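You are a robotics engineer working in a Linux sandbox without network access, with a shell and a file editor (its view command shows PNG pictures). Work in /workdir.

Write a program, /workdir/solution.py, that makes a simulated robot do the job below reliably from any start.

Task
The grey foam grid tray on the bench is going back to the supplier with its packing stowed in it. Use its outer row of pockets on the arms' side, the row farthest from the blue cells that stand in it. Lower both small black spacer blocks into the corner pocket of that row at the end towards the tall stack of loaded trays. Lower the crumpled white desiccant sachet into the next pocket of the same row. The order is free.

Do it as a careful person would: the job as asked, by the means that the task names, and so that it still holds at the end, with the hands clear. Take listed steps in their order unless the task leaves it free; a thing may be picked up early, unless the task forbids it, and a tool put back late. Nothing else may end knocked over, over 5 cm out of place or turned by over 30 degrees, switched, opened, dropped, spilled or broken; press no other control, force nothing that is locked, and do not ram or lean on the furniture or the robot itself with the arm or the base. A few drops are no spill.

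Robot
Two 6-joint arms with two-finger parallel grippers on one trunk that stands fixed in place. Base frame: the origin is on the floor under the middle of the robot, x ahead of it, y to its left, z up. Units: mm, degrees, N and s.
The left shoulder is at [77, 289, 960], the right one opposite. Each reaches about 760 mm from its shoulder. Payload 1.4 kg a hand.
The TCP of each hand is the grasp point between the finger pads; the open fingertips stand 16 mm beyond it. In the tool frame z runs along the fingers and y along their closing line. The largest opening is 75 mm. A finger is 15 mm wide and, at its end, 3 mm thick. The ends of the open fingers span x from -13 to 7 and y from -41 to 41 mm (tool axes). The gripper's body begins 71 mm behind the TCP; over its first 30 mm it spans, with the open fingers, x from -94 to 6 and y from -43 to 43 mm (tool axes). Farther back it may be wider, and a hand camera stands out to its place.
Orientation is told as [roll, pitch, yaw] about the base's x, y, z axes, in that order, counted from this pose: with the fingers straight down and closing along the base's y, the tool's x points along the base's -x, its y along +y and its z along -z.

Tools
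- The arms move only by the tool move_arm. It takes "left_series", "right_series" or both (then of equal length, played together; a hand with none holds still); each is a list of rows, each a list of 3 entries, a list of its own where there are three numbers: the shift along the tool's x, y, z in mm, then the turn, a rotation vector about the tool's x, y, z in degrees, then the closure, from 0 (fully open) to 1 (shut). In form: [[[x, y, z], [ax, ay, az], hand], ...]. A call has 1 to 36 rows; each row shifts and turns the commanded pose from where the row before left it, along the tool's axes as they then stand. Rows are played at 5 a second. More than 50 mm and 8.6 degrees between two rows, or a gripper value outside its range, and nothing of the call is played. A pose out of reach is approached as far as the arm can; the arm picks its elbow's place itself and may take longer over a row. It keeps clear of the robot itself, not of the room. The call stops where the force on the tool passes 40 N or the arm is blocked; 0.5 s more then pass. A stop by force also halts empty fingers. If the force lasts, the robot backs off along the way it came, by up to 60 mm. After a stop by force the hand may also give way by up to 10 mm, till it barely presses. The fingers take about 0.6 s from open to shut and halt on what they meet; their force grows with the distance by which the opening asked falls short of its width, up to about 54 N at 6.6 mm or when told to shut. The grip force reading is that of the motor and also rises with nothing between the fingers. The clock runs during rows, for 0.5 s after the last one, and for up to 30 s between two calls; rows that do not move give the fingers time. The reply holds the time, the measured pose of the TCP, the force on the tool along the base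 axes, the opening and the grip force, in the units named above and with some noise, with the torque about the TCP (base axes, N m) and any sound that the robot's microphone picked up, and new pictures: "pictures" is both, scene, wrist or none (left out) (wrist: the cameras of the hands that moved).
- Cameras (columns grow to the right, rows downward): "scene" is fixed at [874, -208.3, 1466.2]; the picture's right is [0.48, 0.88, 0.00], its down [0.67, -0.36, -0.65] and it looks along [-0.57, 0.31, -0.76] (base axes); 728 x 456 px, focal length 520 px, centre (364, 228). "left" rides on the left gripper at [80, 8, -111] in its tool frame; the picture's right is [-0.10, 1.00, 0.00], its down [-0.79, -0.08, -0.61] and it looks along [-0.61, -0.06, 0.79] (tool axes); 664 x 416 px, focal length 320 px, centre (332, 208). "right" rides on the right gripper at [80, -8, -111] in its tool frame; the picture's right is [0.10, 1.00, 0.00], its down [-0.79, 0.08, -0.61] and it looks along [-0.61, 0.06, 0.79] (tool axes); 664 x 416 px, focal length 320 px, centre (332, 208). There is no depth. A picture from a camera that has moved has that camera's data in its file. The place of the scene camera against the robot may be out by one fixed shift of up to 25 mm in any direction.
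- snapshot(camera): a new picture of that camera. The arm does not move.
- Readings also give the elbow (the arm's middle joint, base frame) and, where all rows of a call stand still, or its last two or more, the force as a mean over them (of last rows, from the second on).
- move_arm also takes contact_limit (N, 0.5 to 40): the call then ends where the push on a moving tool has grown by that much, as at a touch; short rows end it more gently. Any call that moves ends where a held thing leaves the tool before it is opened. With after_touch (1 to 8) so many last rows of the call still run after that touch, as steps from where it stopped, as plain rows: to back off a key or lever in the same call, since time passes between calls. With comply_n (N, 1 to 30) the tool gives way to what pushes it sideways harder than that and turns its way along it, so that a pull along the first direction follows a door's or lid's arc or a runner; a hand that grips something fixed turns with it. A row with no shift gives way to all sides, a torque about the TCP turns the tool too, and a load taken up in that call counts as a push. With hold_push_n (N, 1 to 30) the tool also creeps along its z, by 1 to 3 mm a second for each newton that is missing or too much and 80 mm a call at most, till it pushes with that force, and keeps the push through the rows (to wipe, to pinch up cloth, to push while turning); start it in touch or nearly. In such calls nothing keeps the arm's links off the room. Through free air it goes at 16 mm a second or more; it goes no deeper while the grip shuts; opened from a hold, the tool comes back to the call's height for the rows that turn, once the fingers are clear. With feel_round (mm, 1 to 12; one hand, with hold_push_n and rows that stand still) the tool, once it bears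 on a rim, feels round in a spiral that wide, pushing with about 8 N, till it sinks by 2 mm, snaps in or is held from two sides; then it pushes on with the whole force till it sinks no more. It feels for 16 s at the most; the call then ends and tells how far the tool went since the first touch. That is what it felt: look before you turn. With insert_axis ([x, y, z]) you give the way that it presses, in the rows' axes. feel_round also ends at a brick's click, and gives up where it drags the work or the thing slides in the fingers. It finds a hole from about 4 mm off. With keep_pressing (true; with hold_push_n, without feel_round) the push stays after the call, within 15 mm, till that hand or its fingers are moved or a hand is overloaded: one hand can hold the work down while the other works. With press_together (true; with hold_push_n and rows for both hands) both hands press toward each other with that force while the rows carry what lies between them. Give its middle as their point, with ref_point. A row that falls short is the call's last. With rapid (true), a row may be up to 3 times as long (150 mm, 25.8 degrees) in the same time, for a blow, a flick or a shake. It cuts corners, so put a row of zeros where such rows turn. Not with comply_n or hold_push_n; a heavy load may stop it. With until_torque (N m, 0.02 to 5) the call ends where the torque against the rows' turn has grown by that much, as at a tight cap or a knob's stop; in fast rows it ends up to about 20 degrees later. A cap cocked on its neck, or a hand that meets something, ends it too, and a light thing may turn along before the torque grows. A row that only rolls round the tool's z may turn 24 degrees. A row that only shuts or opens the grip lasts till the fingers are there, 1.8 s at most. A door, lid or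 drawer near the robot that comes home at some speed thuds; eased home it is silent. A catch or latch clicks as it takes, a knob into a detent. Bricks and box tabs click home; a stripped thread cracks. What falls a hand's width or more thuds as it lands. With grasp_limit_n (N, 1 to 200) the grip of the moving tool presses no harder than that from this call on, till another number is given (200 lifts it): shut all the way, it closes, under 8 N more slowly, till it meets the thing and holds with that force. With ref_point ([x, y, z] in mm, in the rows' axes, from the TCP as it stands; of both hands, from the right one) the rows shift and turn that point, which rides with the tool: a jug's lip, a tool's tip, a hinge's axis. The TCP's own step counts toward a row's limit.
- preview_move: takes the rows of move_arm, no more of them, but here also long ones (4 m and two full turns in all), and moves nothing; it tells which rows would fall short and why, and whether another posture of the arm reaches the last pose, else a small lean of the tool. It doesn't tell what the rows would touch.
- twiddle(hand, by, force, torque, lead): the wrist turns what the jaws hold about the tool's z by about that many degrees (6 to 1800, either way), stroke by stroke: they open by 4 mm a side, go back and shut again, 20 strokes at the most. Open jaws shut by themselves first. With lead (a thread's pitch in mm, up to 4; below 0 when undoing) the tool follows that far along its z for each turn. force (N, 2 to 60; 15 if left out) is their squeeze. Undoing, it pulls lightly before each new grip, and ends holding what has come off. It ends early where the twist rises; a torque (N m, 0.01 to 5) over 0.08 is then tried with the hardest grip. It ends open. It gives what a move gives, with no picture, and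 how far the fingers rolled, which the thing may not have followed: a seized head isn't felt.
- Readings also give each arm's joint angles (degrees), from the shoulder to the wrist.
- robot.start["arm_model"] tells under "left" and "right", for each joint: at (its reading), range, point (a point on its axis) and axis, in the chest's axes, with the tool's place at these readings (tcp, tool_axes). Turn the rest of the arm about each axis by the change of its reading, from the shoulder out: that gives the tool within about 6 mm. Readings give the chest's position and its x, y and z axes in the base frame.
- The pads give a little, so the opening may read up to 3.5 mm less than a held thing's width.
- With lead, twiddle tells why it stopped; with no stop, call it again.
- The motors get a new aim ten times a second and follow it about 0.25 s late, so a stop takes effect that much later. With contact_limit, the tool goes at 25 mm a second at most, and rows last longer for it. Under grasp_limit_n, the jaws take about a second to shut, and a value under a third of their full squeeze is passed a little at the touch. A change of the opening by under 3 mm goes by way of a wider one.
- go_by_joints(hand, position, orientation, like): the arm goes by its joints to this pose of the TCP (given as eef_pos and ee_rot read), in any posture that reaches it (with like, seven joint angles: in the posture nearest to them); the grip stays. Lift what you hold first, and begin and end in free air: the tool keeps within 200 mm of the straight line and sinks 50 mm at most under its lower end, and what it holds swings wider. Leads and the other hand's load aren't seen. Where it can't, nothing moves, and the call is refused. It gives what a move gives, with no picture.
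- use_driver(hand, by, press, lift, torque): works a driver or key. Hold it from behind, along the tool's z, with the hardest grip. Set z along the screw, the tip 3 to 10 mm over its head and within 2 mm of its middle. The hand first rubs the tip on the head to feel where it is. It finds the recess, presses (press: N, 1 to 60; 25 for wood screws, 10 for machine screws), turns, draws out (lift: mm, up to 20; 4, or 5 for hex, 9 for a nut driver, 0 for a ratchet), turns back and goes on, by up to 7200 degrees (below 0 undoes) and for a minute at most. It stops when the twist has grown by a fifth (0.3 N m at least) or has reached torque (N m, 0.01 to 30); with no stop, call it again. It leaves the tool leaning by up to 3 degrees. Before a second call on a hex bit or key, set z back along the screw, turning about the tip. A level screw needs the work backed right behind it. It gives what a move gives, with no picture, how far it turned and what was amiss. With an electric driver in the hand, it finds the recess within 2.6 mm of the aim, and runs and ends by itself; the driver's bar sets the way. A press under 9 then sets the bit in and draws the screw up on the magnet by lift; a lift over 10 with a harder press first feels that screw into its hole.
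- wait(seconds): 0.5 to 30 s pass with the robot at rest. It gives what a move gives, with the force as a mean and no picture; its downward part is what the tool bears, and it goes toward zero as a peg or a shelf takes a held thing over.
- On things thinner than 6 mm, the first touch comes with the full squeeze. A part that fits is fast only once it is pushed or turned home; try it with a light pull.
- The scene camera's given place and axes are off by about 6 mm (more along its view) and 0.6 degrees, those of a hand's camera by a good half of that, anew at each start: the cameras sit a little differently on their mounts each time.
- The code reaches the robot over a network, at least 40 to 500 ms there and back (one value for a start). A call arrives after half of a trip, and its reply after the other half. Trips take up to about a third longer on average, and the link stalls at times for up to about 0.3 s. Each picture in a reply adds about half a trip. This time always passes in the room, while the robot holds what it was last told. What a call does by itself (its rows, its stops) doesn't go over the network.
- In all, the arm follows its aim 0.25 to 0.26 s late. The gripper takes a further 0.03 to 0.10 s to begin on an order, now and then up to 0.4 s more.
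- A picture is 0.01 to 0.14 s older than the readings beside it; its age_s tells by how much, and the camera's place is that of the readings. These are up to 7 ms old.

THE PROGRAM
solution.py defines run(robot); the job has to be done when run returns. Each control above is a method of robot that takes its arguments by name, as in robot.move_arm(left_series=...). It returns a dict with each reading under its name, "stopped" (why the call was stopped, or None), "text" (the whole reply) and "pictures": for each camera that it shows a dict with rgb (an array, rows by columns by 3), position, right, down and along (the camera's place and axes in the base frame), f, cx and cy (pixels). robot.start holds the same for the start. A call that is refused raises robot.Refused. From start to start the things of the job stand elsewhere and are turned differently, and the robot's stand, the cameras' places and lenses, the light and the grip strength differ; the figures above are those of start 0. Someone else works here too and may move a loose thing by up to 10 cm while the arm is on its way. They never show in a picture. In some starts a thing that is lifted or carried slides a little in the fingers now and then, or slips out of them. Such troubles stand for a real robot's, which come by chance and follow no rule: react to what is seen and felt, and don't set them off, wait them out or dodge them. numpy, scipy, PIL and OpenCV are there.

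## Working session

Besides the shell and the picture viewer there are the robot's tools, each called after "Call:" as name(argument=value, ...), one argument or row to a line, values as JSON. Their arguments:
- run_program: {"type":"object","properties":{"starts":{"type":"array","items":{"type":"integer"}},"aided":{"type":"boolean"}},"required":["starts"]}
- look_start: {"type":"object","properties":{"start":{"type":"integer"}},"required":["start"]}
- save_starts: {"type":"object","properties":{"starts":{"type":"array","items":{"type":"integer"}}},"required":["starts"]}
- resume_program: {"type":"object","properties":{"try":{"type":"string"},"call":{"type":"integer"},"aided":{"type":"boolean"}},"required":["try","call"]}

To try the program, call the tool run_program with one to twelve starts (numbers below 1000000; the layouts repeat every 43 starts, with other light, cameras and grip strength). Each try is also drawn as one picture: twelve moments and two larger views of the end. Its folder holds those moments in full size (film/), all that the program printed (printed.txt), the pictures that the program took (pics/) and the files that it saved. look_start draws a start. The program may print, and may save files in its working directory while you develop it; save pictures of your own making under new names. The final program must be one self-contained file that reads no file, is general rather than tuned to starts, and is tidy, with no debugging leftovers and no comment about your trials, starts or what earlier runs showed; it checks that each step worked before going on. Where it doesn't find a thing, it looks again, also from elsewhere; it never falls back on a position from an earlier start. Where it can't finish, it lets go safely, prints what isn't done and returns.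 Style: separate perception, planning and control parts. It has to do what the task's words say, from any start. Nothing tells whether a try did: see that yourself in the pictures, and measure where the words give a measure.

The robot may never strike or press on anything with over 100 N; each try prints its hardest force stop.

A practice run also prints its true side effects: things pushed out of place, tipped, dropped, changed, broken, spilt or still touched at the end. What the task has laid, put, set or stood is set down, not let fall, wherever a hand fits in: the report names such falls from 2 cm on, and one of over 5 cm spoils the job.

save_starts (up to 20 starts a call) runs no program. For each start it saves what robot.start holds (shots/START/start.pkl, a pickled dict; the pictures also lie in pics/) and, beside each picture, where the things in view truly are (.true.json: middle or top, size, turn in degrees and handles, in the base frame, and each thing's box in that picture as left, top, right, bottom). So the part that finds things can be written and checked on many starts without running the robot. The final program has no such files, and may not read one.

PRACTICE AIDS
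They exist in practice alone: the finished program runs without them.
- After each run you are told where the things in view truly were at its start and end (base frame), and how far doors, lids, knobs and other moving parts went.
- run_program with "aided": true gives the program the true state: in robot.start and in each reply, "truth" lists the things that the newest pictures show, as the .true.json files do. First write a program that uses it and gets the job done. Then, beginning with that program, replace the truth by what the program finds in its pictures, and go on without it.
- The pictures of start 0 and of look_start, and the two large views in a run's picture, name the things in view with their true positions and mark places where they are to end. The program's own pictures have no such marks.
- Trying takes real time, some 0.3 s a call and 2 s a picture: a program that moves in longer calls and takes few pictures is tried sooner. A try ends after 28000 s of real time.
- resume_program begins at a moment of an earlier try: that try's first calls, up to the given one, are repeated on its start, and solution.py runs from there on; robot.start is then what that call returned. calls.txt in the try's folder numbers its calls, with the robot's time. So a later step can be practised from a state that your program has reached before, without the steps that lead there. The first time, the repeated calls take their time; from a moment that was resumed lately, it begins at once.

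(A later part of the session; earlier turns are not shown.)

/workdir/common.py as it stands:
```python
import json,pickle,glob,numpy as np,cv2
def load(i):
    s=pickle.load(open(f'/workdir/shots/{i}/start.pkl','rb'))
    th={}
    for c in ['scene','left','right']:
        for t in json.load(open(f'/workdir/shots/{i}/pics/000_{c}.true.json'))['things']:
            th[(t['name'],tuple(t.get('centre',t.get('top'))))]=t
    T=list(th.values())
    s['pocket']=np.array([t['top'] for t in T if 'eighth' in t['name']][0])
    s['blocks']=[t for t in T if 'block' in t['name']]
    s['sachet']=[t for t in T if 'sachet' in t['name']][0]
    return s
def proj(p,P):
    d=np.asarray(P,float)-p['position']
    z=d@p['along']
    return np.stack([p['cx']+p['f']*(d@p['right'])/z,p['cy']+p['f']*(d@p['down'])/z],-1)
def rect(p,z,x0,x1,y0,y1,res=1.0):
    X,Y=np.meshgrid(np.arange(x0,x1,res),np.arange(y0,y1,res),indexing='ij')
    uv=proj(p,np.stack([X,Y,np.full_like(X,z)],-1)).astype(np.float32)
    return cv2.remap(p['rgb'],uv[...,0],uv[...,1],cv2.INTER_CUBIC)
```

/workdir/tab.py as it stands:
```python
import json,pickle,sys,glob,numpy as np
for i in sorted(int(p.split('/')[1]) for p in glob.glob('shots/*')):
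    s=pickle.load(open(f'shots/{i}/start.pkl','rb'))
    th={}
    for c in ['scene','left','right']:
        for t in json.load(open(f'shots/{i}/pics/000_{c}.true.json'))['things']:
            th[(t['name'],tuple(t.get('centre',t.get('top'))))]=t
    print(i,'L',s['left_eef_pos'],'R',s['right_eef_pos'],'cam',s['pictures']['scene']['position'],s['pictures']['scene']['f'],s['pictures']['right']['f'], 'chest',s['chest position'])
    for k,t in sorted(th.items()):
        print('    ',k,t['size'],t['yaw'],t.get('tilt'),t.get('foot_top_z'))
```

```bash
cd /workdir; ls runs/005_start0 runs/005_start0/*/; cut -c1-700 runs/005_start0/printed.txt | head -50; python3 tab.py | awk '/^(3[0-9]|4[0-9]) L/{p=1} p' | grep -v seventh | cut -c1-120
```

```text
runs/005_start0:
calls.txt
film
film.png
log.pkl
pics
printed.txt
solution.py

runs/005_start0/film/:
00_0s.png
01_5s.png
02_5s.png
03_11s.png
04_17s.png
05_21s.png
06_21s.png
07_23s.png
08_25s.png
09_27s.png
10_27s.png
11_27s.png

runs/005_start0/pics/:
000_left.json
000_left.png
000_right.json
000_right.png
000_scene.json
000_scene.png
024_right.json
024_right.png
025_right.json
025_right.png
027_right.json
027_right.png
028_right.json
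028_right.png
029_right.json
029_right.png
030_right.json
030_right.png
030_scene.json
030_scene.png
031_right.json
031_right.png
031_scene.json
031_scene.png
032_right.json
032_right.png
032_scene.json
032_scene.png
034_right.json
034_right.png
034_scene.json
034_scene.png
035_left.json
035_left.png
start 0.0 [310.0, -123.4, 993.1] [0.8, -0.4, 0.0] [1.1, -0.1, 1.0] 75.0 [30.8, 15.0, 0.0, 84.5, 79.8, 89.5, 30.8] None
still 0.8 [310.0, -123.3, 993.1] [0.8, -0.4, 0.0] [-0.4, 0.4, 0.2] 75.0 [30.8, 15.0, 0.0, 84.5, 79.8, 89.5, 30.8] None
still 1.5 [310.0, -123.3, 993.1] [0.8, -0.4, 0.0] [0.6, 0.4, 0.5] 75.0 [30.8, 15.0, 0.0, 84.5, 79.8, 89.5, 30.8] None
still 2.3 [310.0, -123.3, 993.1] [0.8, -0.4, 0.0] [-0.1, -0.3, -0.1] 75.0 [30.8, 15.0, 0.0, 84.5, 79.8, 89.5, 30.8] None
time: 2.3
left_eef_pos: [314.6, 112.7, 992.5]
left_ee_rot: [0.3, -0.2, -0.2]
left_ft_force: [-0.2, -0.9, -0.4]
left_mean force: [-0.15, 0.16, -0.04]
left_moment: [-0.02, -0.01, -0.01]
left_opening: 75.0
left_gripper_force: 0.0
left_joint angles: [32.3, 17.9, 0.0, 80.9, 81.2, 90.4, 32.1]
left_elbow: [145.0, 246.2, 1211.0]
right_eef_pos: [310.0, -123.3, 993.1]
right_ee_rot: [0.8, -0.4, 0.0]
right_ft_force: [-0.1, -0.3, -0.1]
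right_mean force: [0.09, 0.02, 0.04]
right_moment: [-0.01, 0.02, 0.02]
right_opening: 75.0
right_gripper_force: 0.1
right_joint angles: [30.8, 15.0, 0.0, 84.5, 79.8, 89.5, 30.8]
right_elbow: [136.0, -255.2, 1215.0]
right joints allow a turn about the tool's z of: [90.0, -160.0]
chest position: [0.1, -0.1, 959.9]
chest axes: [[1.0, 0.0, 0.0], [0.0, 1.0, 0.0], [0.0, 0.0, 1.0]]
x+10 3.1 [318.2, -123.7, 993.5] [0.9, -0.6, 0.0] [-6.2, -3.2, -2.4] 75.0 [30.0, 16.4, 0.0, 82.6, 80.0, 89.5, 30.1] None
x+10 3.8 [329.1, -123.2, 993.5] [0.9, -0.7, 0.0] [-4.8, -1.9, -2.4] 75.0 [29.2, 18.5, 0.0, 79.7, 80.6, 89.5, 29.3] None
x+10 4.6 [339.9, -122.9, 992.8] [0.9, -0.8, -0.1] [-6.2, -2.5, -2.7] 75.0 [28.5, 20.7, 0.0, 76.9, 81.2, 89.5, 28.5] None
x+10 5.4 [349.5, -123.3, 993.6] [0.9, -0.7, -0.1] [-6.9, -1.9, -2.3] 75.0 [27.7, 22.9, 0.0, 73.8, 82.3, 89.6, 27.8] None
x-10 6.1 [341.6, -124.6, 989.6] [0.4, 0.2, -0.1] [8.7, 5.4, 2.9] 75.0 [28.1, 22.0, 0.0, 76.1, 81.9, 89.6, 28.2] None
x-10 6.9 [331.9, -124.8, 991.6] [0.5, 0.1, 0.0] [6.3, 4.2, 2.8] 75.0 [28.8, 19.8, 0.0, 78.6, 81.5, 89.5, 28.8] None
x-10 7.7 [321.8, -124.5, 990.6] [0.4, 0.2, 0.1] [3.8, 2.6, 2.0] 75.0 [29.6, 17.9, 0.0, 81.5, 80.6, 89.5, 29.5] None
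x-10 8.4 [311.8, -124.8, 990.6] [0.5, 0.1, 0.1] [7.7, 3.2, 3.2] 75.0 [30.4, 15.7, 0.0, 84.3, 79.9, 89.5, 30.3] None
z-3 9.2 [312.1, -124.3, 989.5] [0.5, 0.0, 0.0] [2.7, 0.9, 2.4] 75.0 [30.5, 15.7, 0.0, 84.5, 79.6, 89.5, 30.4] None
z-3 9.9 [311.2, -124.4, 985.3] [0.5, 0.2, 0.0] [4.3, 0.4, 1.0] 75.0 [30.5, 15.7, 0.0, 85.6, 78.7, 89.5, 30.5] None
z-3 10.7 [311.4, -124.1, 982.4] [0.5, 0.2, 0.0] [-0.3, 0.6, -0.1] 75.0 [30.5, 15.7, 0.0, 86.2, 78.1, 89.5, 30.5] None
z-3 11.5 [312.0, -123.5, 980.5] [0.6, 0.0, 0.0] [3.5, 2.0, 0.5] 75.0 [30.6, 15.7, 0.0, 86.6, 77.5, 89.5, 30.5] None
z+3 12.2 [311.2, -124.2, 980.9] [0.4, 0.2, 0.0] [1.1, 0.2, -0.6] 75.0 [30.5, 15.6, 0.0, 86.6, 77.8, 89.5, 30.5] None
z+3 13.0 [311.1, -124.5, 983.2] [0.4, 0.2, 0.0] [-0.9, -0.6, -1.9] 75.0 [30.5, 15.7, 0.0, 86.0, 78.4, 89.5, 30.5] None
z+3 13.8 [311.0, -124.2, 986.7] [0.4, 0.2, 0.0] [-0.6, -0.3, -2.0] 75.0 [30.6, 15.6, 0.0, 85.2, 79.1, 89.5, 30.6] None
z+3 14.5 [309.9, -124.6, 989.4] [0.4, 0.3, 0.0] [-0.8, -1.6, -2.4] 75.0 [30.6, 15.6, 0.0, 84.7, 79.8, 89.5, 30.6] None
{'stopped': None, 'text': 'right hand would fall short: row 1 (row 1: joint 4 at its end (1 is at the shoulder); short by 318.0 mm and 0.0 degrees; no clear posture reaches the last pose from here)', 'right hand would fall short': 'row 1 (row 1: joint 4 at its end (1 is at the shoulder); short by 318.0 mm and 0.0 degrees; no clear posture reaches the last pose from here)', 'truth': [{'name': 'spacer block', 'centre': [437.0, -132.0, 713.0], 'size': [35.0, 70.0, 27.0], 'yaw': -174.0, 'tilt': 0, 'foot_top_z': [700.0, 727.0]}, {'name': 'front row eighth pocket', 'top': [483.0, 35.0, 744.0], 'size': [76.0, 178.0], 'yaw': -90.0}, {'name': 'spacer block', 'centre': [543.0, -148.0, 713.0], 'size': 
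{'stopped': None, 'text': 'right hand would fall short: row 1 (row 1: joint 4 at its end (1 is at the shoulder); short by 18.0 mm and 0.0 degrees; no clear posture reaches the last pose from here; it does with the tool turned by [15.0, 0.0, 0.0] degrees about the base axes)', 'right hand would fall short': 'row 1 (row 1: joint 4 at its end (1 is at the shoulder); short by 18.0 mm and 0.0 degrees; no clear posture reaches the last pose from here; it does with the tool turned by [15.0, 0.0, 0.0] degrees about the base axes)', 'truth': [{'name': 'spacer block', 'centre': [437.0, -132.0, 713.0], 'size': [35.0, 70.0, 27.0], 'yaw': -174.0, 'tilt': 0, 'foot_top_z': [700.0, 727.0]}, {'name': 'front 
close 15.6 [310.2, -124.2, 990.1] [0.4, 0.2, 0.0] [0.1, 0.2, -1.2] 56.0 [30.6, 15.6, 0.0, 84.5, 79.9, 89.5, 30.6] None
close 16.6 [310.3, -124.3, 990.1] [0.4, 0.2, 0.0] [-0.1, -1.3, -2.0] 38.1 [30.6, 15.6, 0.0, 84.5, 79.9, 89.6, 30.6] None
close 17.8 [310.1, -123.9, 990.3] [0.4, 0.2, 0.0] [1.5, 0.5, -2.4] 19.0 [30.7, 15.6, 0.0, 84.5, 79.9, 89.6, 30.7] None
close 18.8 [310.2, -123.9, 990.3] [0.4, 0.2, 0.0] [1.0, 0.2, -0.9] 0.0 [30.7, 15.6, 0.0, 84.5, 79.9, 89.6, 30.7] None
close 20.0 [310.1, -123.7, 990.4] [0.4, 0.1, -0.1] [1.2, 1.3, -1.1] 75.0 [30.7, 15.6, 0.0, 84.5, 79.9, 89.6, 30.8] None
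tilt 21.4 [412.2, -121.9, 971.8] [1.6, -20.7, -0.2] [-5.8, -3.4, -1.2] 75.0 [27.4, 17.7, 0.0, 85.8, 57.3, 97.9, 25.9] None
30 L [311.9, 121.6, 993.1] R [307.7, -139.5, 996.2] cam [1308.9 -356.5 1518.1] 626.4 320.5 chest [0.0, -0.0, 960.1]
     ('desiccant sachet', (709.0, -53.0, 827.0)) [50.0, 114.0, 95.0] -90.0 0 [779.0, 874.0]
     ('front row eighth pocket', (550.0, 13.0, 744.0)) [76.0, 178.0] -90.0 None None
     ('spacer block', (410.0, -112.0, 713.0)) [35.0, 70.0, 27.0] 99.0 0 [700.0, 727.0]
     ('spacer block', (578.0, -131.0, 713.0)) [35.0, 70.0, 27.0] -126.0 0 [700.0, 727.0]
31 L [332.4, 211.1, 992.4] R [287.8, -425.3, 990.6] cam [1038.7 -475.1 1362.1] 590.9 320.5 chest [-0.1, -0.1, 960.0]
     ('desiccant sachet', (692.0, 78.0, 827.0)) [50.0, 114.0, 95.0] -90.0 0 [779.0, 874.0]
     ('front row eighth pocket', (533.0, 144.0, 744.0)) [76.0, 178.0] -90.0 None None
     ('spacer block', (416.0, -101.0, 713.0)) [35.0, 70.0, 27.0] 1.0 0 [700.0, 727.0]
     ('spacer block', (602.0, -109.0, 713.0)) [35.0, 70.0, 27.0] 77.0 0 [700.0, 727.0]
32 L [302.1, 142.9, 992.4] R [303.9, -135.7, 1014.5] cam [1252.  -421.1 1559.9] 626.4 320.5 chest [-0.1, -0.2, 960.0]
     ('desiccant sachet', (642.0, -29.0, 827.0)) [50.0, 114.0, 95.0] -90.0 0 [779.0, 874.0]
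     ('front row eighth pocket', (483.0, 37.0, 744.0)) [76.0, 178.0] -90.0 None None
     ('spacer block', (478.0, -175.0, 713.0)) [35.0, 70.0, 27.0] -121.0 0 [700.0, 727.0]
     ('spacer block', (624.0, -119.0, 713.0)) [35.0, 70.0, 27.0] -15.0 0 [700.0, 727.0]
33 L [309.3, 124.0, 993.2] R [304.2, -144.4, 995.4] cam [ 978.6  301.4 1401.6] 626.4 320.5 chest [0.1, -0.1, 960.1]
     ('desiccant sachet', (692.0, -15.0, 827.0)) [50.0, 114.0, 95.0] -90.0 0 [779.0, 874.0]
     ('front row eighth pocket', (533.0, 51.0, 744.0)) [76.0, 178.0] -90.0 None None
     ('spacer block', (433.0, -135.0, 713.0)) [35.0, 70.0, 27.0] -100.0 0 [700.0, 727.0]
     ('spacer block', (527.0, -91.0, 713.0)) [35.0, 70.0, 27.0] -155.0 0 [700.0, 727.0]
34 L [297.9, 150.8, 992.5] R [261.1, -467.5, 994.8] cam [1165.3 -294.7 1367.3] 626.4 320.5 chest [0.1, -0.0, 960.2]
     ('desiccant sachet', (712.0, -53.0, 827.0)) [50.0, 114.0, 95.0] -90.0 0 [779.0, 874.0]
     ('front row eighth pocket', (553.0, 13.0, 744.0)) [76.0, 178.0] -90.0 None None
     ('spacer block', (467.0, -134.0, 713.0)) [35.0, 70.0, 27.0] -122.0 0 [700.0, 727.0]
     ('spacer block', (599.0, -127.0, 713.0)) [35.0, 70.0, 27.0] 67.0 0 [700.0, 727.0]
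35 L [341.8, 242.0, 992.9] R [314.3, -110.8, 992.4] cam [ 686.9 -511.1 1312.9] 491.7 320.5 chest [0.1, -0.0, 959.9]
     ('desiccant sachet', (592.0, 34.0, 827.0)) [50.0, 114.0, 95.0] -90.0 0 [779.0, 874.0]
     ('front row eighth pocket', (433.0, 101.0, 744.0)) [76.0, 178.0] -90.0 None None
     ('spacer block', (401.0, -84.0, 713.0)) [35.0, 70.0, 27.0] -22.0 0 [700.0, 727.0]
     ('spacer block', (596.0, -60.0, 713.0)) [35.0, 70.0, 27.0] -89.0 0 [700.0, 727.0]
36 L [286.4, 166.6, 991.6] R [287.0, -425.6, 988.6] cam [ 867.   437.1 1453.5] 626.4 320.5 chest [-0.0, 0.1, 959.9]
     ('desiccant sachet', (642.0, 73.0, 827.0)) [50.0, 114.0, 95.0] -90.0 0 [779.0, 874.0]
     ('front row eighth pocket', (483.0, 140.0, 744.0)) [76.0, 178.0] -90.0 None None
     ('spacer block', (520.0, -113.0, 713.0)) [35.0, 70.0, 27.0] -159.0 0 [700.0, 727.0]
     ('spacer block', (603.0, -87.0, 713.0)) [35.0, 70.0, 27.0] 8.0 0 [700.0, 727.0]
37 L [333.5, 209.5, 992.6] R [287.5, -425.4, 991.1] cam [ 852.8 -599.4 1862.3] 626.4 320.5 chest [-0.0, -0.0, 959.9]
     ('desiccant sachet', (592.0, 38.0, 827.0)) [50.0, 114.0, 95.0] -90.0 0 [779.0, 874.0]
     ('front row eighth pocket', (433.0, 104.0, 744.0)) [76.0, 178.0] -90.0 None None
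     ('spacer block', (404.0, -42.0, 713.0)) [35.0, 70.0, 27.0] -131.0 0 [700.0, 727.0]
     ('spacer block', (509.0, -43.0, 713.0)) [35.0, 70.0, 27.0] 21.0 0 [700.0, 727.0]
38 L [310.3, 246.6, 991.9] R [288.3, -426.8, 990.3] cam [ 947.  -355.3 1556. ] 582.7 320.5 chest [-0.1, -0.1, 960.0]
     ('desiccant sachet', (692.0, 73.0, 827.0)) [50.0, 114.0, 95.0] -90.0 0 [779.0, 874.0]
     ('front row eighth pocket', (533.0, 140.0, 744.0)) [76.0, 178.0] -90.0 None None
     ('spacer block', (454.0, -123.0, 713.0)) [35.0, 70.0, 27.0] -170.0 0 [700.0, 727.0]
     ('spacer block', (623.0, -32.0, 713.0)) [35.0, 70.0, 27.0] 139.0 0 [700.0, 727.0]
39 L [323.8, 226.2, 992.1] R [268.7, -52.8, 992.1] cam [ 482.4 -415.1 1498.7] 513.8 320.5 chest [0.0, -0.0, 960.1]
     ('desiccant sachet', (692.0, 80.0, 827.0)) [50.0, 114.0, 95.0] -90.0 0 [779.0, 874.0]
     ('front row eighth pocket', (533.0, 146.0, 744.0)) [76.0, 178.0] -90.0 None None
     ('spacer block', (415.0, -4.0, 713.0)) [35.0, 70.0, 27.0] -2.0 0 [700.0, 727.0]
     ('spacer block', (640.0, -69.0, 713.0)) [35.0, 70.0, 27.0] -107.0 0 [700.0, 727.0]
40 L [332.5, 215.0, 992.9] R [290.6, -418.3, 990.6] cam [1169.8 -270.7 1380.5] 626.4 320.5 chest [0.1, -0.1, 960.0]
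     ('desiccant sachet', (692.0, 78.0, 827.0)) [50.0, 114.0, 95.0] -90.0 0 [779.0, 874.0]
     ('front row eighth pocket', (533.0, 144.0, 744.0)) [76.0, 178.0] -90.0 None None
     ('spacer block', (491.0, 5.0, 713.0)) [35.0, 70.0, 27.0] -24.0 0 [700.0, 727.0]
     ('spacer block', (619.0, -25.0, 713.0)) [35.0, 70.0, 27.0] 157.0 0 [700.0, 727.0]
41 L [289.0, 270.7, 992.0] R [297.5, -401.7, 991.4] cam [1083.1 -260.3 1382.4] 626.4 320.5 chest [0.2, 0.0, 960.2]
     ('desiccant sachet', (642.0, 108.0, 827.0)) [50.0, 114.0, 95.0] -90.0 0 [779.0, 874.0]
     ('front row eighth pocket', (483.0, 174.0, 744.0)) [76.0, 178.0] -90.0 None None
     ('spacer block', (404.0, 43.0, 713.0)) [35.0, 70.0, 27.0] 113.0 0 [700.0, 727.0]
     ('spacer block', (440.0, -66.0, 713.0)) [35.0, 70.0, 27.0] 11.0 0 [700.0, 727.0]
42 L [299.8, 144.5, 1015.3] R [282.1, -434.2, 989.4] cam [ 951.1  285.5 1455.4] 626.4 320.5 chest [0.0, -0.1, 959.9]
     ('desiccant sachet', (642.0, 39.0, 827.0)) [50.0, 114.0, 95.0] -90.0 0 [779.0, 874.0]
     ('front row eighth pocket', (483.0, 105.0, 744.0)) [76.0, 178.0] -90.0 None None
     ('spacer block', (454.0, -113.0, 713.0)) [35.0, 70.0, 27.0] 159.0 0 [700.0, 727.0]
     ('spacer block', (612.0, -66.0, 713.0)) [35.0, 70.0, 27.0] -122.0 0 [700.0, 727.0]
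43 L [242.8, 122.0, 1031.6] R [295.8, -154.5, 993.1] cam [1018.6 -263.1 1274.1] 538.4 320.5 chest [-0.2, 0.1, 960.0]
     ('desiccant sachet', (642.0, -31.0, 827.0)) [50.0, 114.0, 95.0] -90.0 0 [779.0, 874.0]
     ('front row eighth pocket', (483.0, 35.0, 744.0)) [76.0, 178.0] -90.0 None None
     ('spacer block', (437.0, -132.0, 713.0)) [35.0, 70.0, 27.0] -174.0 0 [700.0, 727.0]
     ('spacer block', (543.0, -148.0, 713.0)) [35.0, 70.0, 27.0] -160.0 0 [700.0, 727.0]
44 L [261.5, 75.5, 992.7] R [284.7, -173.6, 1024.6] cam [1294.1 -464.8 1617. ] 626.4 320.5 chest [0.1, -0.1, 959.9]
     ('desiccant sachet', (763.0, -103.0, 827.0)) [50.0, 114.0, 95.0] -90.0 0 [779.0, 874.0]
     ('front row eighth pocket', (604.0, -37.0, 744.0)) [76.0, 178.0] -90.0 None None
     ('spacer block', (625.0, -170.0, 713.0)) [35.0, 70.0, 27.0] 107.0 0 [700.0, 727.0]
     ('spacer block', (717.0, -183.0, 713.0)) [35.0, 70.0, 27.0] 54.0 0 [700.0, 727.0]
45 L [294.7, 154.3, 1019.5] R [298.2, -147.6, 991.6] cam [ 817.3 -396.8 1434.4] 509.2 320.5 chest [-0.2, 0.2, 959.9]
     ('desiccant sachet', (675.0, -53.0, 827.0)) [50.0, 114.0, 95.0] -90.0 0 [779.0, 874.0]
     ('front row eighth pocket', (516.0, 13.0, 744.0)) [76.0, 178.0] -90.0 None None
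     ('spacer block', (523.0, -108.0, 713.0)) [35.0, 70.0, 27.0] 85.0 0 [700.0, 727.0]
     ('spacer block', (628.0, -123.0, 713.0)) [35.0, 70.0, 27.0] -101.0 0 [700.0, 727.0]
```

View /workdir/runs/005_start0/film.png

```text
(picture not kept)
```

```bash
cd /workdir; cat > fit0.py <<'E'
from common import *
from scipy.spatial.transform import Rotation as Rot
from scipy.optimize import least_squares
from scipy.ndimage import map_coordinates, gaussian_filter
PAR=dict(py=124.6,px=205.,hw=38.,hl=89.,front=128.,side=85.,depth=56.,height=100.)
def edges(P,rows=3,cols=8):
    "each: p0,p1,bright-side dir, kind"
    E=[]
    def add(a,b,n,kind,step=30):
        a=np.array(a,float);b=np.array(b,float);L=np.linalg.norm(b-a);k={'l':6,'s':2,'o':30,'f':6,'g':30}[kind[0]]
        for i in range(k):
            E.append((a+(b-a)*(i+.08)/k,a+(b-a)*(i+.92)/k,np.array(n,float),kind))
    for i in range(rows):
        for j in range(cols):
            x,y=i*P['px'],j*P['py'];l,w=P['hl'],P['hw']
            for s in (-1,1):
                add([x-l,y+s*w,0],[x+l,y+s*w,0],[0,s,0],f'l{s}')
                add([x+s*l,y-w,0],[x+s*l,y+w,0],[s,0,0],f's{s}')
    add([-P['front'],-70,0],[-P['front'],900,0],[1,0,0],'ofront')
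    add([-110,-P['side'],0],[800,-P['side'],0],[0,1,0],'oside')
    return [np.array([e[k] for e in E]) for k in range(4)]
def cam(p):
    return dict(t=np.array(p['position'],float),R=Rot.from_matrix(np.stack([p['right'],p['down'],p['along']],1)).as_matrix(),f=p['f'],c=np.array([p['cx'],p['cy']]))
def pr(c,P):
    d=(P-c['t'])@c['R']; return c['c']+c['f']*d[...,:2]/np.maximum(d[...,2:],1e-3)
def pert(c,v):
    d=dict(c); d['t']=c['t']+v[:3]; d['R']=Rot.from_rotvec(np.radians(v[3:])).as_matrix()@c['R']; return d
def measure(L,c,E,R):
    A,B,N,K=E
    a,b=pr(c,A),pr(c,B);m=(a+b)/2
    t=b-a; ln=np.linalg.norm(t,axis=1); t=t/np.maximum(ln,1e-6)[:,None]; n=np.stack([-t[:,1],t[:,0]],1)
    n*=np.sign(((pr(c,(A+B)/2+N)-m)*n).sum(1))[:,None]
    H,W=L.shape
    ok=(((A-c['t'])@c['R'])[:,2]>30)&(np.minimum(a,b).min(1)>4)&(np.maximum(a,b)[:,0]<W-5)&(np.maximum(a,b)[:,1]<H-5)&(ln>3)
    idx=np.where(ok)[0]
    s=np.linspace(0,1,12); o=np.arange(-R-2,R+2.01,.5)
    pts=a[idx,None,None]+(b-a)[idx,None,None]*s[None,None,:,None]+n[idx,None,None]*o[None,:,None,None]
    prof=map_coordinates(L,[pts[...,1]-.5,pts[...,0]-.5],order=1,mode='nearest').mean(2)
    g=prof[:,4:]-prof[:,:-4]; oo=o[2:-2]
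    outer=np.array([k[0]=='o' for k in K[idx]]); g[outer]=np.abs(g[outer])
    g=np.minimum(g,5)
    k=np.argmax((g*np.exp(-.5*(oo/R)**2))[:,1:-1],1)+1; r=np.arange(len(k))
    g0,g1,g2=g[r,k-1],g[r,k],g[r,k+1]
    off=oo[k]+.5*np.clip(.5*(g0-g2)/np.minimum(g0-2*g1+g2,-1e-6),-1,1)
    dark=prof[r,k]; 
    good=(g1>.05)&(dark>np.log(35))
    return idx[good],(m[idx]+n[idx]*off[:,None])[good],g1[good]
def resid(c,E,idx,q):
    a,b=pr(c,E[0][idx]),pr(c,E[1][idx]); t=b-a;t/=np.linalg.norm(t,axis=1)[:,None]
    n=np.stack([-t[:,1],t[:,0]],1); m=(a+b)/2
    n*=np.sign(((pr(c,(E[0][idx]+E[1][idx])/2+E[2][idx])-m)*n).sum(1))[:,None]
    return ((q-m)*n).sum(1)
def refine(L,c,E,Rs=(14,10,7,5,3,2,2)):
    for R in Rs:
        idx,q,g=measure(L,c,E,R)
        if len(idx)<10: return c,0,None
        w=np.minimum(g/.15,1)
        s=least_squares(lambda v:np.r_[w*resid(pert(c,v),E,idx,q),v/np.array([30,30,30,5,5,5])],np.zeros(6),loss='cauchy',f_scale=R/5)
        c=pert(c,s.x)
    r=resid(c,E,idx,q)
    return c,(w*(abs(r)<.7)).sum(),(idx,q,w)
def logim(p): return gaussian_filter(np.log(p['rgb'].astype(np.float32).mean(2)+8),.6)
def draw(p,c,E,sc=2):
    im=cv2.resize(p['rgb'][:,:,::-1],None,fx=sc,fy=sc,interpolation=cv2.INTER_CUBIC)
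    for a,b,A in zip(pr(c,E[0]),pr(c,E[1]),E[0]):
        if ((A-c['t'])@c['R'])[2]>30: cv2.line(im,tuple(int(v) for v in (a*sc-.5)*16),tuple(int(v) for v in (b*sc-.5)*16),(0,255,0),1,cv2.LINE_AA,4)
    return im
if __name__=='__main__':
    E=edges(PAR); out=[]
    rng=np.random.default_rng(0)
    for i in range(46):
        s=load(i)
        for cn in ('scene','left','right'):
            p=s['pictures'][cn]; c0=cam(p); c0['t']=c0['t']-np.r_[s['pocket'][:2],800]
            L=logim(p); best=(None,-1,None)
            for k in range(1 if cn=='scene' else 6):
                v=np.r_[0,0,0,rng.normal(0,2,3)]*(k>0)
                b=refine(L,pert(c0,v),E)
                if b[1]>best[1]: best=b
            c=best[0]
            print(i,cn,round(best[1]),(c['t']-c0['t']).round(1),Rot.from_matrix(c['R']@c0['R'].T).as_rotvec(degrees=True).round(1),flush=True)
            out.append((i,cn,c0,)+best)
    pickle.dump(out,open('fit0.pkl','wb'))
E
time python3 fit0.py
```

```text
0 scene 147 [-38.6   1.1   1. ] [ 0.6 -1.  -0.6]
0 left 84 [-2.2 -6.  -6.3] [ 0.5 -2.4 -1.5]
0 right 40 [ -8.4 -29.3  75.5] [-3.6  2.7  2.9]
1 scene 259 [-9.5  3.2  9.9] [ 0.4 -0.6 -0.3]
1 left 72 [ 6.6 -0.7 -3.1] [-2.7 -0.6 -0.5]
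1 right 53 [13.6 -8.2 -3. ] [-2.   2.1  2. ]
2 scene 174 [-18.5  -9.1  12.4] [ 0.7 -0.9 -0.5]
2 left 82 [ 0.4 -1.1 -5.3] [-2.4 -2.1  2.3]
2 right 122 [ 8.6 -2.1 -3. ] [ 1.2 -0.8  2.7]
3 scene 42 [-12.7  -4.   11.2] [ 0.8 -0.9 -0.3]
3 left 74 [ 4.9 -3.5 -0.3] [-1.4  0.8  3.8]
3 right 61 [16.8 -6.3 -0.9] [2.  1.8 4.5]
4 scene 136 [-8.7 -7.5 13. ] [ 0.5 -1.2 -0.6]
4 left 86 [-6.4 -5.   3.6] [ 1.1 -1.3  1.5]
4 right 117 [10.1  1.9  0.9] [ 1.   0.9 -1.3]
5 scene 271 [-9.5  6.9  3.2] [0.3 0.4 0.8]
5 left 74 [ -1.6 -19.5   3.3] [-0.8 -0.9  4.1]
5 right 98 [ 13.    1.5 -11.8] [ 0.3 -1.6 -0.3]
6 scene 118 [-27.2 -20.9  14.1] [ 0.9 -1.4 -0.8]
6 left 69 [ 8.9 -8.1  0.4] [0.4 0.2 2.4]
6 right 82 [-211.3   30.5  -27.5] [ 1.1 -5.4 -6.2]
7 scene 44 [-35.3  18.4  19.2] [-1.4 -3.3  0.2]
7 left 88 [ -0.8 -11.5  -0.9] [-0.  -1.9  0.6]
7 right 92 [12.9  1.2 -4.3] [ 1.2  2.3 -2.5]
8 scene 212 [-14.7   0.5   7.2] [ 0.3 -0.8  0.1]
8 left 64 [15.  -2.8  3.8] [1.6 3.8 1.7]
8 right 109 [ 5.3  1.4 -6.3] [ 1.2 -1.   1.9]
9 scene 82 [-19.1  -9.7   4.5] [ 1.  -1.9 -0.4]
9 left 52 [16.  21.  19.2] [-2.5  0.6 -1.5]
9 right 52 [ 3.7 -6.8 -0. ] [-0.9 -0.4  3.2]
10 scene 75 [-30.8 -10.9   6.4] [ 0.9 -1.5 -1.4]
10 left 95 [ 0.2  3.5 -0.4] [-1.8 -1.2  0.9]
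10 right 62 [ -4.4   4.  -13.7] [ 0.  -2.7 -0. ]
11 scene 162 [-6.8 -0.8 10.4] [ 0.3 -1.2 -0.3]
11 left 64 [16.6 -5.7  7. ] [1.  3.1 2.5]
11 right 119 [ 6.2  2.2 -7.1] [ 1.7 -0.3 -0.7]
12 scene 128 [-6.6 -6.7 17. ] [ 0.7 -1.7 -0.5]
12 left 91 [12.3 -9.3  0.2] [2.3 0.9 0. ]
12 right 114 [ 7.  -4.3 -1.8] [1.  0.7 1.1]
13 scene 97 [-29.6 -10.7  10.8] [ 0.4 -1.  -1.5]
13 left 94 [  3.6 -10.6   7.2] [ 1.5 -0.5  0.2]
13 right 56 [ 13.3 -14.   -7.1] [-0.8 -0.4  3.8]
14 scene 213 [-3.2 -1.7  7.1] [ 0.3 -0.1 -0.2]
14 left 81 [ 5.2 -3.3 -2.5] [ 0.8 -0.2 -0.6]
14 right 37 [ 22.   25.7 -21. ] [1.9 1.9 1. ]
15 scene 77 [-20.4  -8.8  16.5] [ 0.9 -1.  -0.5]
15 left 85 [ 2.6 -6.4 11.3] [ 0.3 -0.4  0.4]
15 right 30 [ 17.8  24.2 -18.4] [0.3 1.6 1.8]
16 scene 64 [-31.9  15.1   3. ] [-0.6 -1.1  0.6]
16 left 85 [3.4 6.8 0.5] [ 0.3 -0.1 -4.9]
16 right 34 [-28.7  53.9 -54. ] [ 2.5 -1.1 -7.4]
17 scene 43 [-22.4   3.3  -7.5] [-0.8 -1.4  1.4]
17 left 85 [15.6 -4.2  9.2] [-0.5  4.9  2.6]
17 right 31 [-15.2  16.2  -6.8] [-4.5 -4.1  1.1]
18 scene 33 [ -9.6   3.8 -10.6] [-0.9 -0.9  0.5]
18 left 82 [ 4.7 -4.6  4.8] [ 1.1 -1.  -0.3]
18 right 52 [-8.   8.9 -9.2] [-0.5 -2.6 -0.7]
19 scene 42 [-33.1  -1.1  40.3] [-0.3 -3.4  0.3]
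19 left 72 [ 1.8 -6.6  2.5] [-0.4 -1.5 -0.7]
19 right 32 [-62.2 107.   46.8] [-2.9 -0.   1.1]
20 scene 200 [-19.2  -8.7  14. ] [ 0.6 -1.2 -0.4]
20 left 47 [-28.4 -43.9   3.6] [ 1.9 -1.7 -0.3]
20 right 63 [16.5 -0.8 -4.2] [-1.9  2.5  0.6]
21 scene 103 [-27.   -9.8   9.5] [ 0.5 -1.6 -0.5]
21 left 77 [-1.6 -5.2 -5.6] [-1.7 -2.3  1.5]
21 right 64 [24.3  1.2 -9.6] [-1.3  2.2  0.4]
22 scene 114 [-29.   -2.8   9.2] [ 1.  -0.6 -0.6]
22 left 108 [  2.2 -13.4  -8.4] [ 1.  -3.1  2.2]
22 right 52 [ 9.2  5.  -8. ] [-1.1 -0.2  2.1]
23 scene 54 [ -2.4 -12.7  22.4] [ 0.5 -1.  -0.1]
23 left 84 [13.9  7.4 10.5] [ 1.8  3.9 -0.6]
23 right 54 [ 20.1  10.5 -28.9] [ 0.6 -1.3  3.3]
24 scene 201 [-24.4   1.9  -4.4] [ 0.6 -0.6 -0.6]
24 left 85 [ 3.2 -4.1 -4. ] [ 0.3 -1.8 -2.4]
24 right 57 [15.7 -2.  -6.8] [-1.2  3.1 -1.1]
25 scene 63 [13.1 13.6 11.1] [-0.7  0.7 -0.4]
25 left 88 [-7.1 -3.6  2.1] [ 0.8 -3.4  1.7]
25 right 87 [  7.5   2.4 -10. ] [ 0.2 -0.1 -1.6]
26 scene 161 [-6.7 -7.9 11.1] [-0.  -0.  -0.3]
26 left 77 [  6.2 -12.    3.5] [-0.7  0.6  2.3]
26 right 78 [ 8.9  0.7 -9.9] [-0.3 -0.9 -1.6]
27 scene 199 [-33.1   0.2  -2.8] [ 0.2 -0.3 -0.1]
27 left 79 [ 6.1 -3.6 -2. ] [-0.3 -0.1  2.5]
27 right 61 [ 22.4   1.1 -13.3] [2.2 0.9 3.4]
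28 scene 174 [-6.7  4.1 14.5] [ 0.1 -0.1 -0.1]
28 left 83 [ -2.5 -14.8   0.8] [-1.2 -2.8  3. ]
28 right 69 [17.8 -2.3 -1.6] [-1.1  2.3 -0.2]
29 scene 35 [-22.7  -8.3   9.9] [-0.2 -1.7  0.3]
29 left 84 [ 4.5 -7.2  2.7] [ 2.3 -0.5  0.5]
29 right 100 [ 9.6 -6.8 -5.9] [-0.3 -1.5  4.1]
30 scene 211 [-28.8  -6.1  11.1] [ 0.8 -0.9 -0.6]
30 left 50 [15.6  8.  55.5] [3.9 5.1 2.7]
30 right 74 [17.3 -7.9  5.8] [-3.4  2.6  1.4]
31 scene 122 [-15.    5.5   3.3] [ 0.9 -0.5 -0.4]
31 left 79 [ 4.7 -5.2 -0.1] [0.2 0.5 0.8]
31 right 78 [-211.5    6.3  -13.5] [-2.2 -6.5 -1.1]
32 scene 219 [-35.3  -3.6  -2.3] [ 0.8 -0.6 -0.7]
32 left 99 [ 8.9 -3.6  4.3] [3.4 1.8 0.5]
32 right 115 [ 0.1  1.7 -1. ] [ 1.9 -2.  -1.4]
33 scene 37 [-13.1  -0.8  25.2] [-0.4 -1.1  0.6]
33 left 77 [ 9.2 -0.4 11.2] [0.3 2.9 2.2]
33 right 100 [ 6.4 -0.4 -6.1] [-0.7 -1.2  1.1]
34 scene 77 [-24.2  -3.2  21.5] [ 1.3 -1.1 -0.5]
34 left 85 [ 1.3 -2.3 -2.6] [ 0.7 -1.1  0.7]
34 right 96 [  6.2  11.5 -11.4] [ 3.8 -1.7  0.2]
35 scene 328 [-16.9  16.6   0.8] [ 0.4 -0.1 -1. ]
35 left 79 [10.1  1.4 -1.4] [ 0.8  2.  -2.2]
35 right 102 [ 5.6 -7.2  4.5] [-0.6  0.3  5.1]
36 scene 36 [-44.2  24.2  30.4] [-1.  -3.1  0.6]
36 left 79 [-0.2 -6.3 -6.7] [-0.4 -3.2 -0.5]
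36 right 38 [ 9.  15.  -8.2] [1.9 1.8 4.3]
37 scene 321 [-13.    3.   -0.6] [ 0.8 -0.4 -0.6]
37 left 66 [8.6 1.9 3.3] [-1.7  2.2  0.1]
37 right 22 [ 113.6  249.9 -185.3] [  0.9  -9.7 -11.1]
38 scene 170 [-35.    6.   -3.1] [ 0.3 -0.3 -0.7]
38 left 74 [ 8.8 -2.6 12.5] [ 0.4  3.7 -1.7]
38 right 56 [  1.2  15.3 -18.5] [-1.1 -4.  -0.3]
39 scene 341 [-0.5  6.2 -5.8] [0.4 0.3 0.4]
39 left 83 [ 0.8 -5.9 -6.9] [-1.1 -2.5 -1.4]
39 right 88 [13.8 -3.2 -2.3] [0.7 0.5 0.9]
40 scene 89 [-38.4  -3.7   5.3] [ 1.4 -0.6 -0.9]
40 left 86 [ 6.1 -1.7  6.8] [0.3 3.  1.5]
40 right 60 [ 10.5  17.8 -16.3] [ 1.9 -1.1 -0.8]
41 scene 83 [-35.2  -6.4   2.3] [ 0.7 -0.8 -0.8]
41 left 88 [ 6.3 -4.2  5.5] [1.7 1.5 1.6]
41 right 28 [-21.1  51.1 -27.9] [ 0.2 -0.2 -2.8]
42 scene 52 [-23.2   9.3  24.5] [-0.8 -2.2 -0.3]
42 left 83 [0.  0.9 1.1] [-1.   0.7 -0.7]
42 right 60 [  8.7  16.3 -13.8] [1.4 0.1 0.8]
43 scene 150 [-24.9 -12.5   7.9] [ 1.2 -1.2 -0.5]
43 left 96 [  1.8 -10.2  -2.8] [-0.  -2.5 -1.6]
43 right 29 [  9.    1.9 -57.6] [-0.7 -4.5 -0.9]
44 scene 217 [-14.7  -1.2  10.2] [ 0.7 -1.2 -0.2]
44 left 61 [ -3.1 -14.3   7.9] [-1.7  0.4  0.5]
44 right 96 [14.6 -2.2  1.7] [-1.5  2.6  2.2]
45 scene 214 [-11.9   0.8   6.7] [ 0.2 -1.  -0.5]
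45 left 93 [-3.1 -6.6 -0.5] [-1.3 -2.3  2.8]
45 right 126 [ 1.3 -6.6  0.7] [ 1.3 -0.6  3.2]
real	0m48.634s
user	0m48.093s
sys	0m0.636s
```

```bash
cd /workdir; cat > fit1.py <<'E'
from fit0 import *
out=pickle.load(open('fit0.pkl','rb'))
good=[o for o in out if o[4]>=64 and np.linalg.norm(o[3]['t']-o[2]['t'])<50]
Ls={}
S={i:load(i) for i in range(46)}
for o in good: Ls[o[:2]]=logim(S[o[0]]['pictures'][o[1]])
P=dict(PAR); keys=['px','hw','hl','front','side']
cams=[o[3] for o in good]
for it in range(4):
    E=edges(P); AtA=np.zeros((5,5)); Atb=np.zeros(5); st={}
    Es=[edges({**P,k:P[k]+.5}) for k in keys]
    for n,o in enumerate(good):
        c,sc,(idx,q,w)=refine(Ls[o[:2]],cams[n],E,(3,2,2)); cams[n]=c
        r=resid(c,E,idx,q); w=w/np.sqrt(1+(r/.5)**2)
        Jc=np.stack([(resid(pert(c,np.eye(6)[k]*.01),E,idx,q)-r)/.01 for k in range(6)],1)*w[:,None]
        Jp=np.stack([(resid(c,e,idx,q)-r)/.5 for e in Es],1)*w[:,None]
        Q=np.eye(len(r))-Jc@np.linalg.pinv(Jc)
        AtA+=Jp.T@Q@Jp; Atb-=Jp.T@Q@(r*w)
        for k,rr in zip(E[3][idx],r): st.setdefault((o[1],str(k)),[]).append(rr)
    d=np.linalg.solve(AtA,Atb)
    for k,v in zip(keys,d): P[k]+=v
    print({k:round(v,2) for k,v in P.items()})
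for k in sorted(st): print(k,len(st[k]),np.median(st[k]).round(2),np.median(np.abs(st[k])).round(2))
for cn in ('scene','left','right'):
    D=np.array([np.r_[c['t']-o[2]['t'],Rot.from_matrix(c['R']@o[2]['R'].T).as_rotvec(degrees=True)] for c,o in zip(cams,good) if o[1]==cn])
    print(cn,len(D),D.mean(0).round(2),D.std(0).round(2))
    if cn!='scene':
        T=[]
        for c,o in zip(cams,good):
            if o[1]==cn:
                tcp=np.array(S[o[0]][cn+'_eef_pos'])-np.r_[S[o[0]]['pocket'][:2],800]
                T.append(c['t']+c['R']@o[2]['R'].T@(tcp-o[2]['t'])-tcp)
        print(' tcp err',np.mean(T,0).round(1),np.std(T,0).round(1))
pickle.dump((good,cams,P),open('fit1.pkl','wb'))
k=[n for n,o in enumerate(good) if o[:2] in ((4,'right'),(39,'scene'))]
a=[draw(S[good[n][0]]['pictures'][good[n][1]],cams[n],E) for n in k]
cv2.imwrite('v/z.png',np.vstack([a[0],a[1][:,:a[0].shape[1]]]))
E
time python3 fit1.py
```

```text
{'py': 124.6, 'px': np.float64(206.22), 'hw': np.float64(38.38), 'hl': np.float64(89.39), 'front': np.float64(129.88), 'side': np.float64(85.85), 'depth': 56.0, 'height': 100.0}
{'py': 124.6, 'px': np.float64(207.24), 'hw': np.float64(38.59), 'hl': np.float64(89.7), 'front': np.float64(131.1), 'side': np.float64(86.42), 'depth': 56.0, 'height': 100.0}
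{'py': 124.6, 'px': np.float64(207.97), 'hw': np.float64(38.68), 'hl': np.float64(89.87), 'front': np.float64(131.62), 'side': np.float64(86.7), 'depth': 56.0, 'height': 100.0}
{'py': 124.6, 'px': np.float64(208.41), 'hw': np.float64(38.73), 'hl': np.float64(89.95), 'front': np.float64(131.82), 'side': np.float64(86.83), 'depth': 56.0, 'height': 100.0}
('left', 'l-1') 2171 -0.0 0.34
('left', 'l1') 2068 0.02 0.36
('left', 'ofront') 568 -0.03 0.14
('left', 'oside') 397 -0.38 1.23
('left', 's-1') 818 -0.19 0.34
('left', 's1') 718 -0.16 0.59
('right', 'l-1') 917 -0.3 0.38
('right', 'l1') 866 -0.38 0.43
('right', 'ofront') 156 -0.01 0.11
('right', 'oside') 297 0.07 0.2
('right', 's-1') 302 -0.03 0.11
('right', 's1') 308 0.13 0.66
('scene', 'l-1') 2408 0.05 0.15
('scene', 'l1') 2267 0.04 0.15
('scene', 'ofront') 798 -0.07 0.11
('scene', 'oside') 434 0.06 0.1
('scene', 's-1') 978 -0.06 0.5
('scene', 's1') 592 0.11 0.35
scene 34 [-6.77 -0.92 14.4   0.18 -0.29 -0.16] [8.11 5.   5.6  0.34 0.39 0.35]
left 41 [-0.44 -1.97  1.96 -0.18 -0.35  0.45] [5.43 4.54 4.57 1.33 2.15 1.78]
 tcp err [ 0.2 -1.7  2.6] [2.7 4.6 3.2]
right 20 [ 1.74  0.59 -0.23 -0.06 -0.12  0.23] [5.49 3.98 4.95 1.55 1.47 1.98]
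 tcp err [ 1.9  0.8 -0. ] [4.2 5.  4.2]
real	0m11.872s
user	0m12.580s
sys	0m0.300s
```

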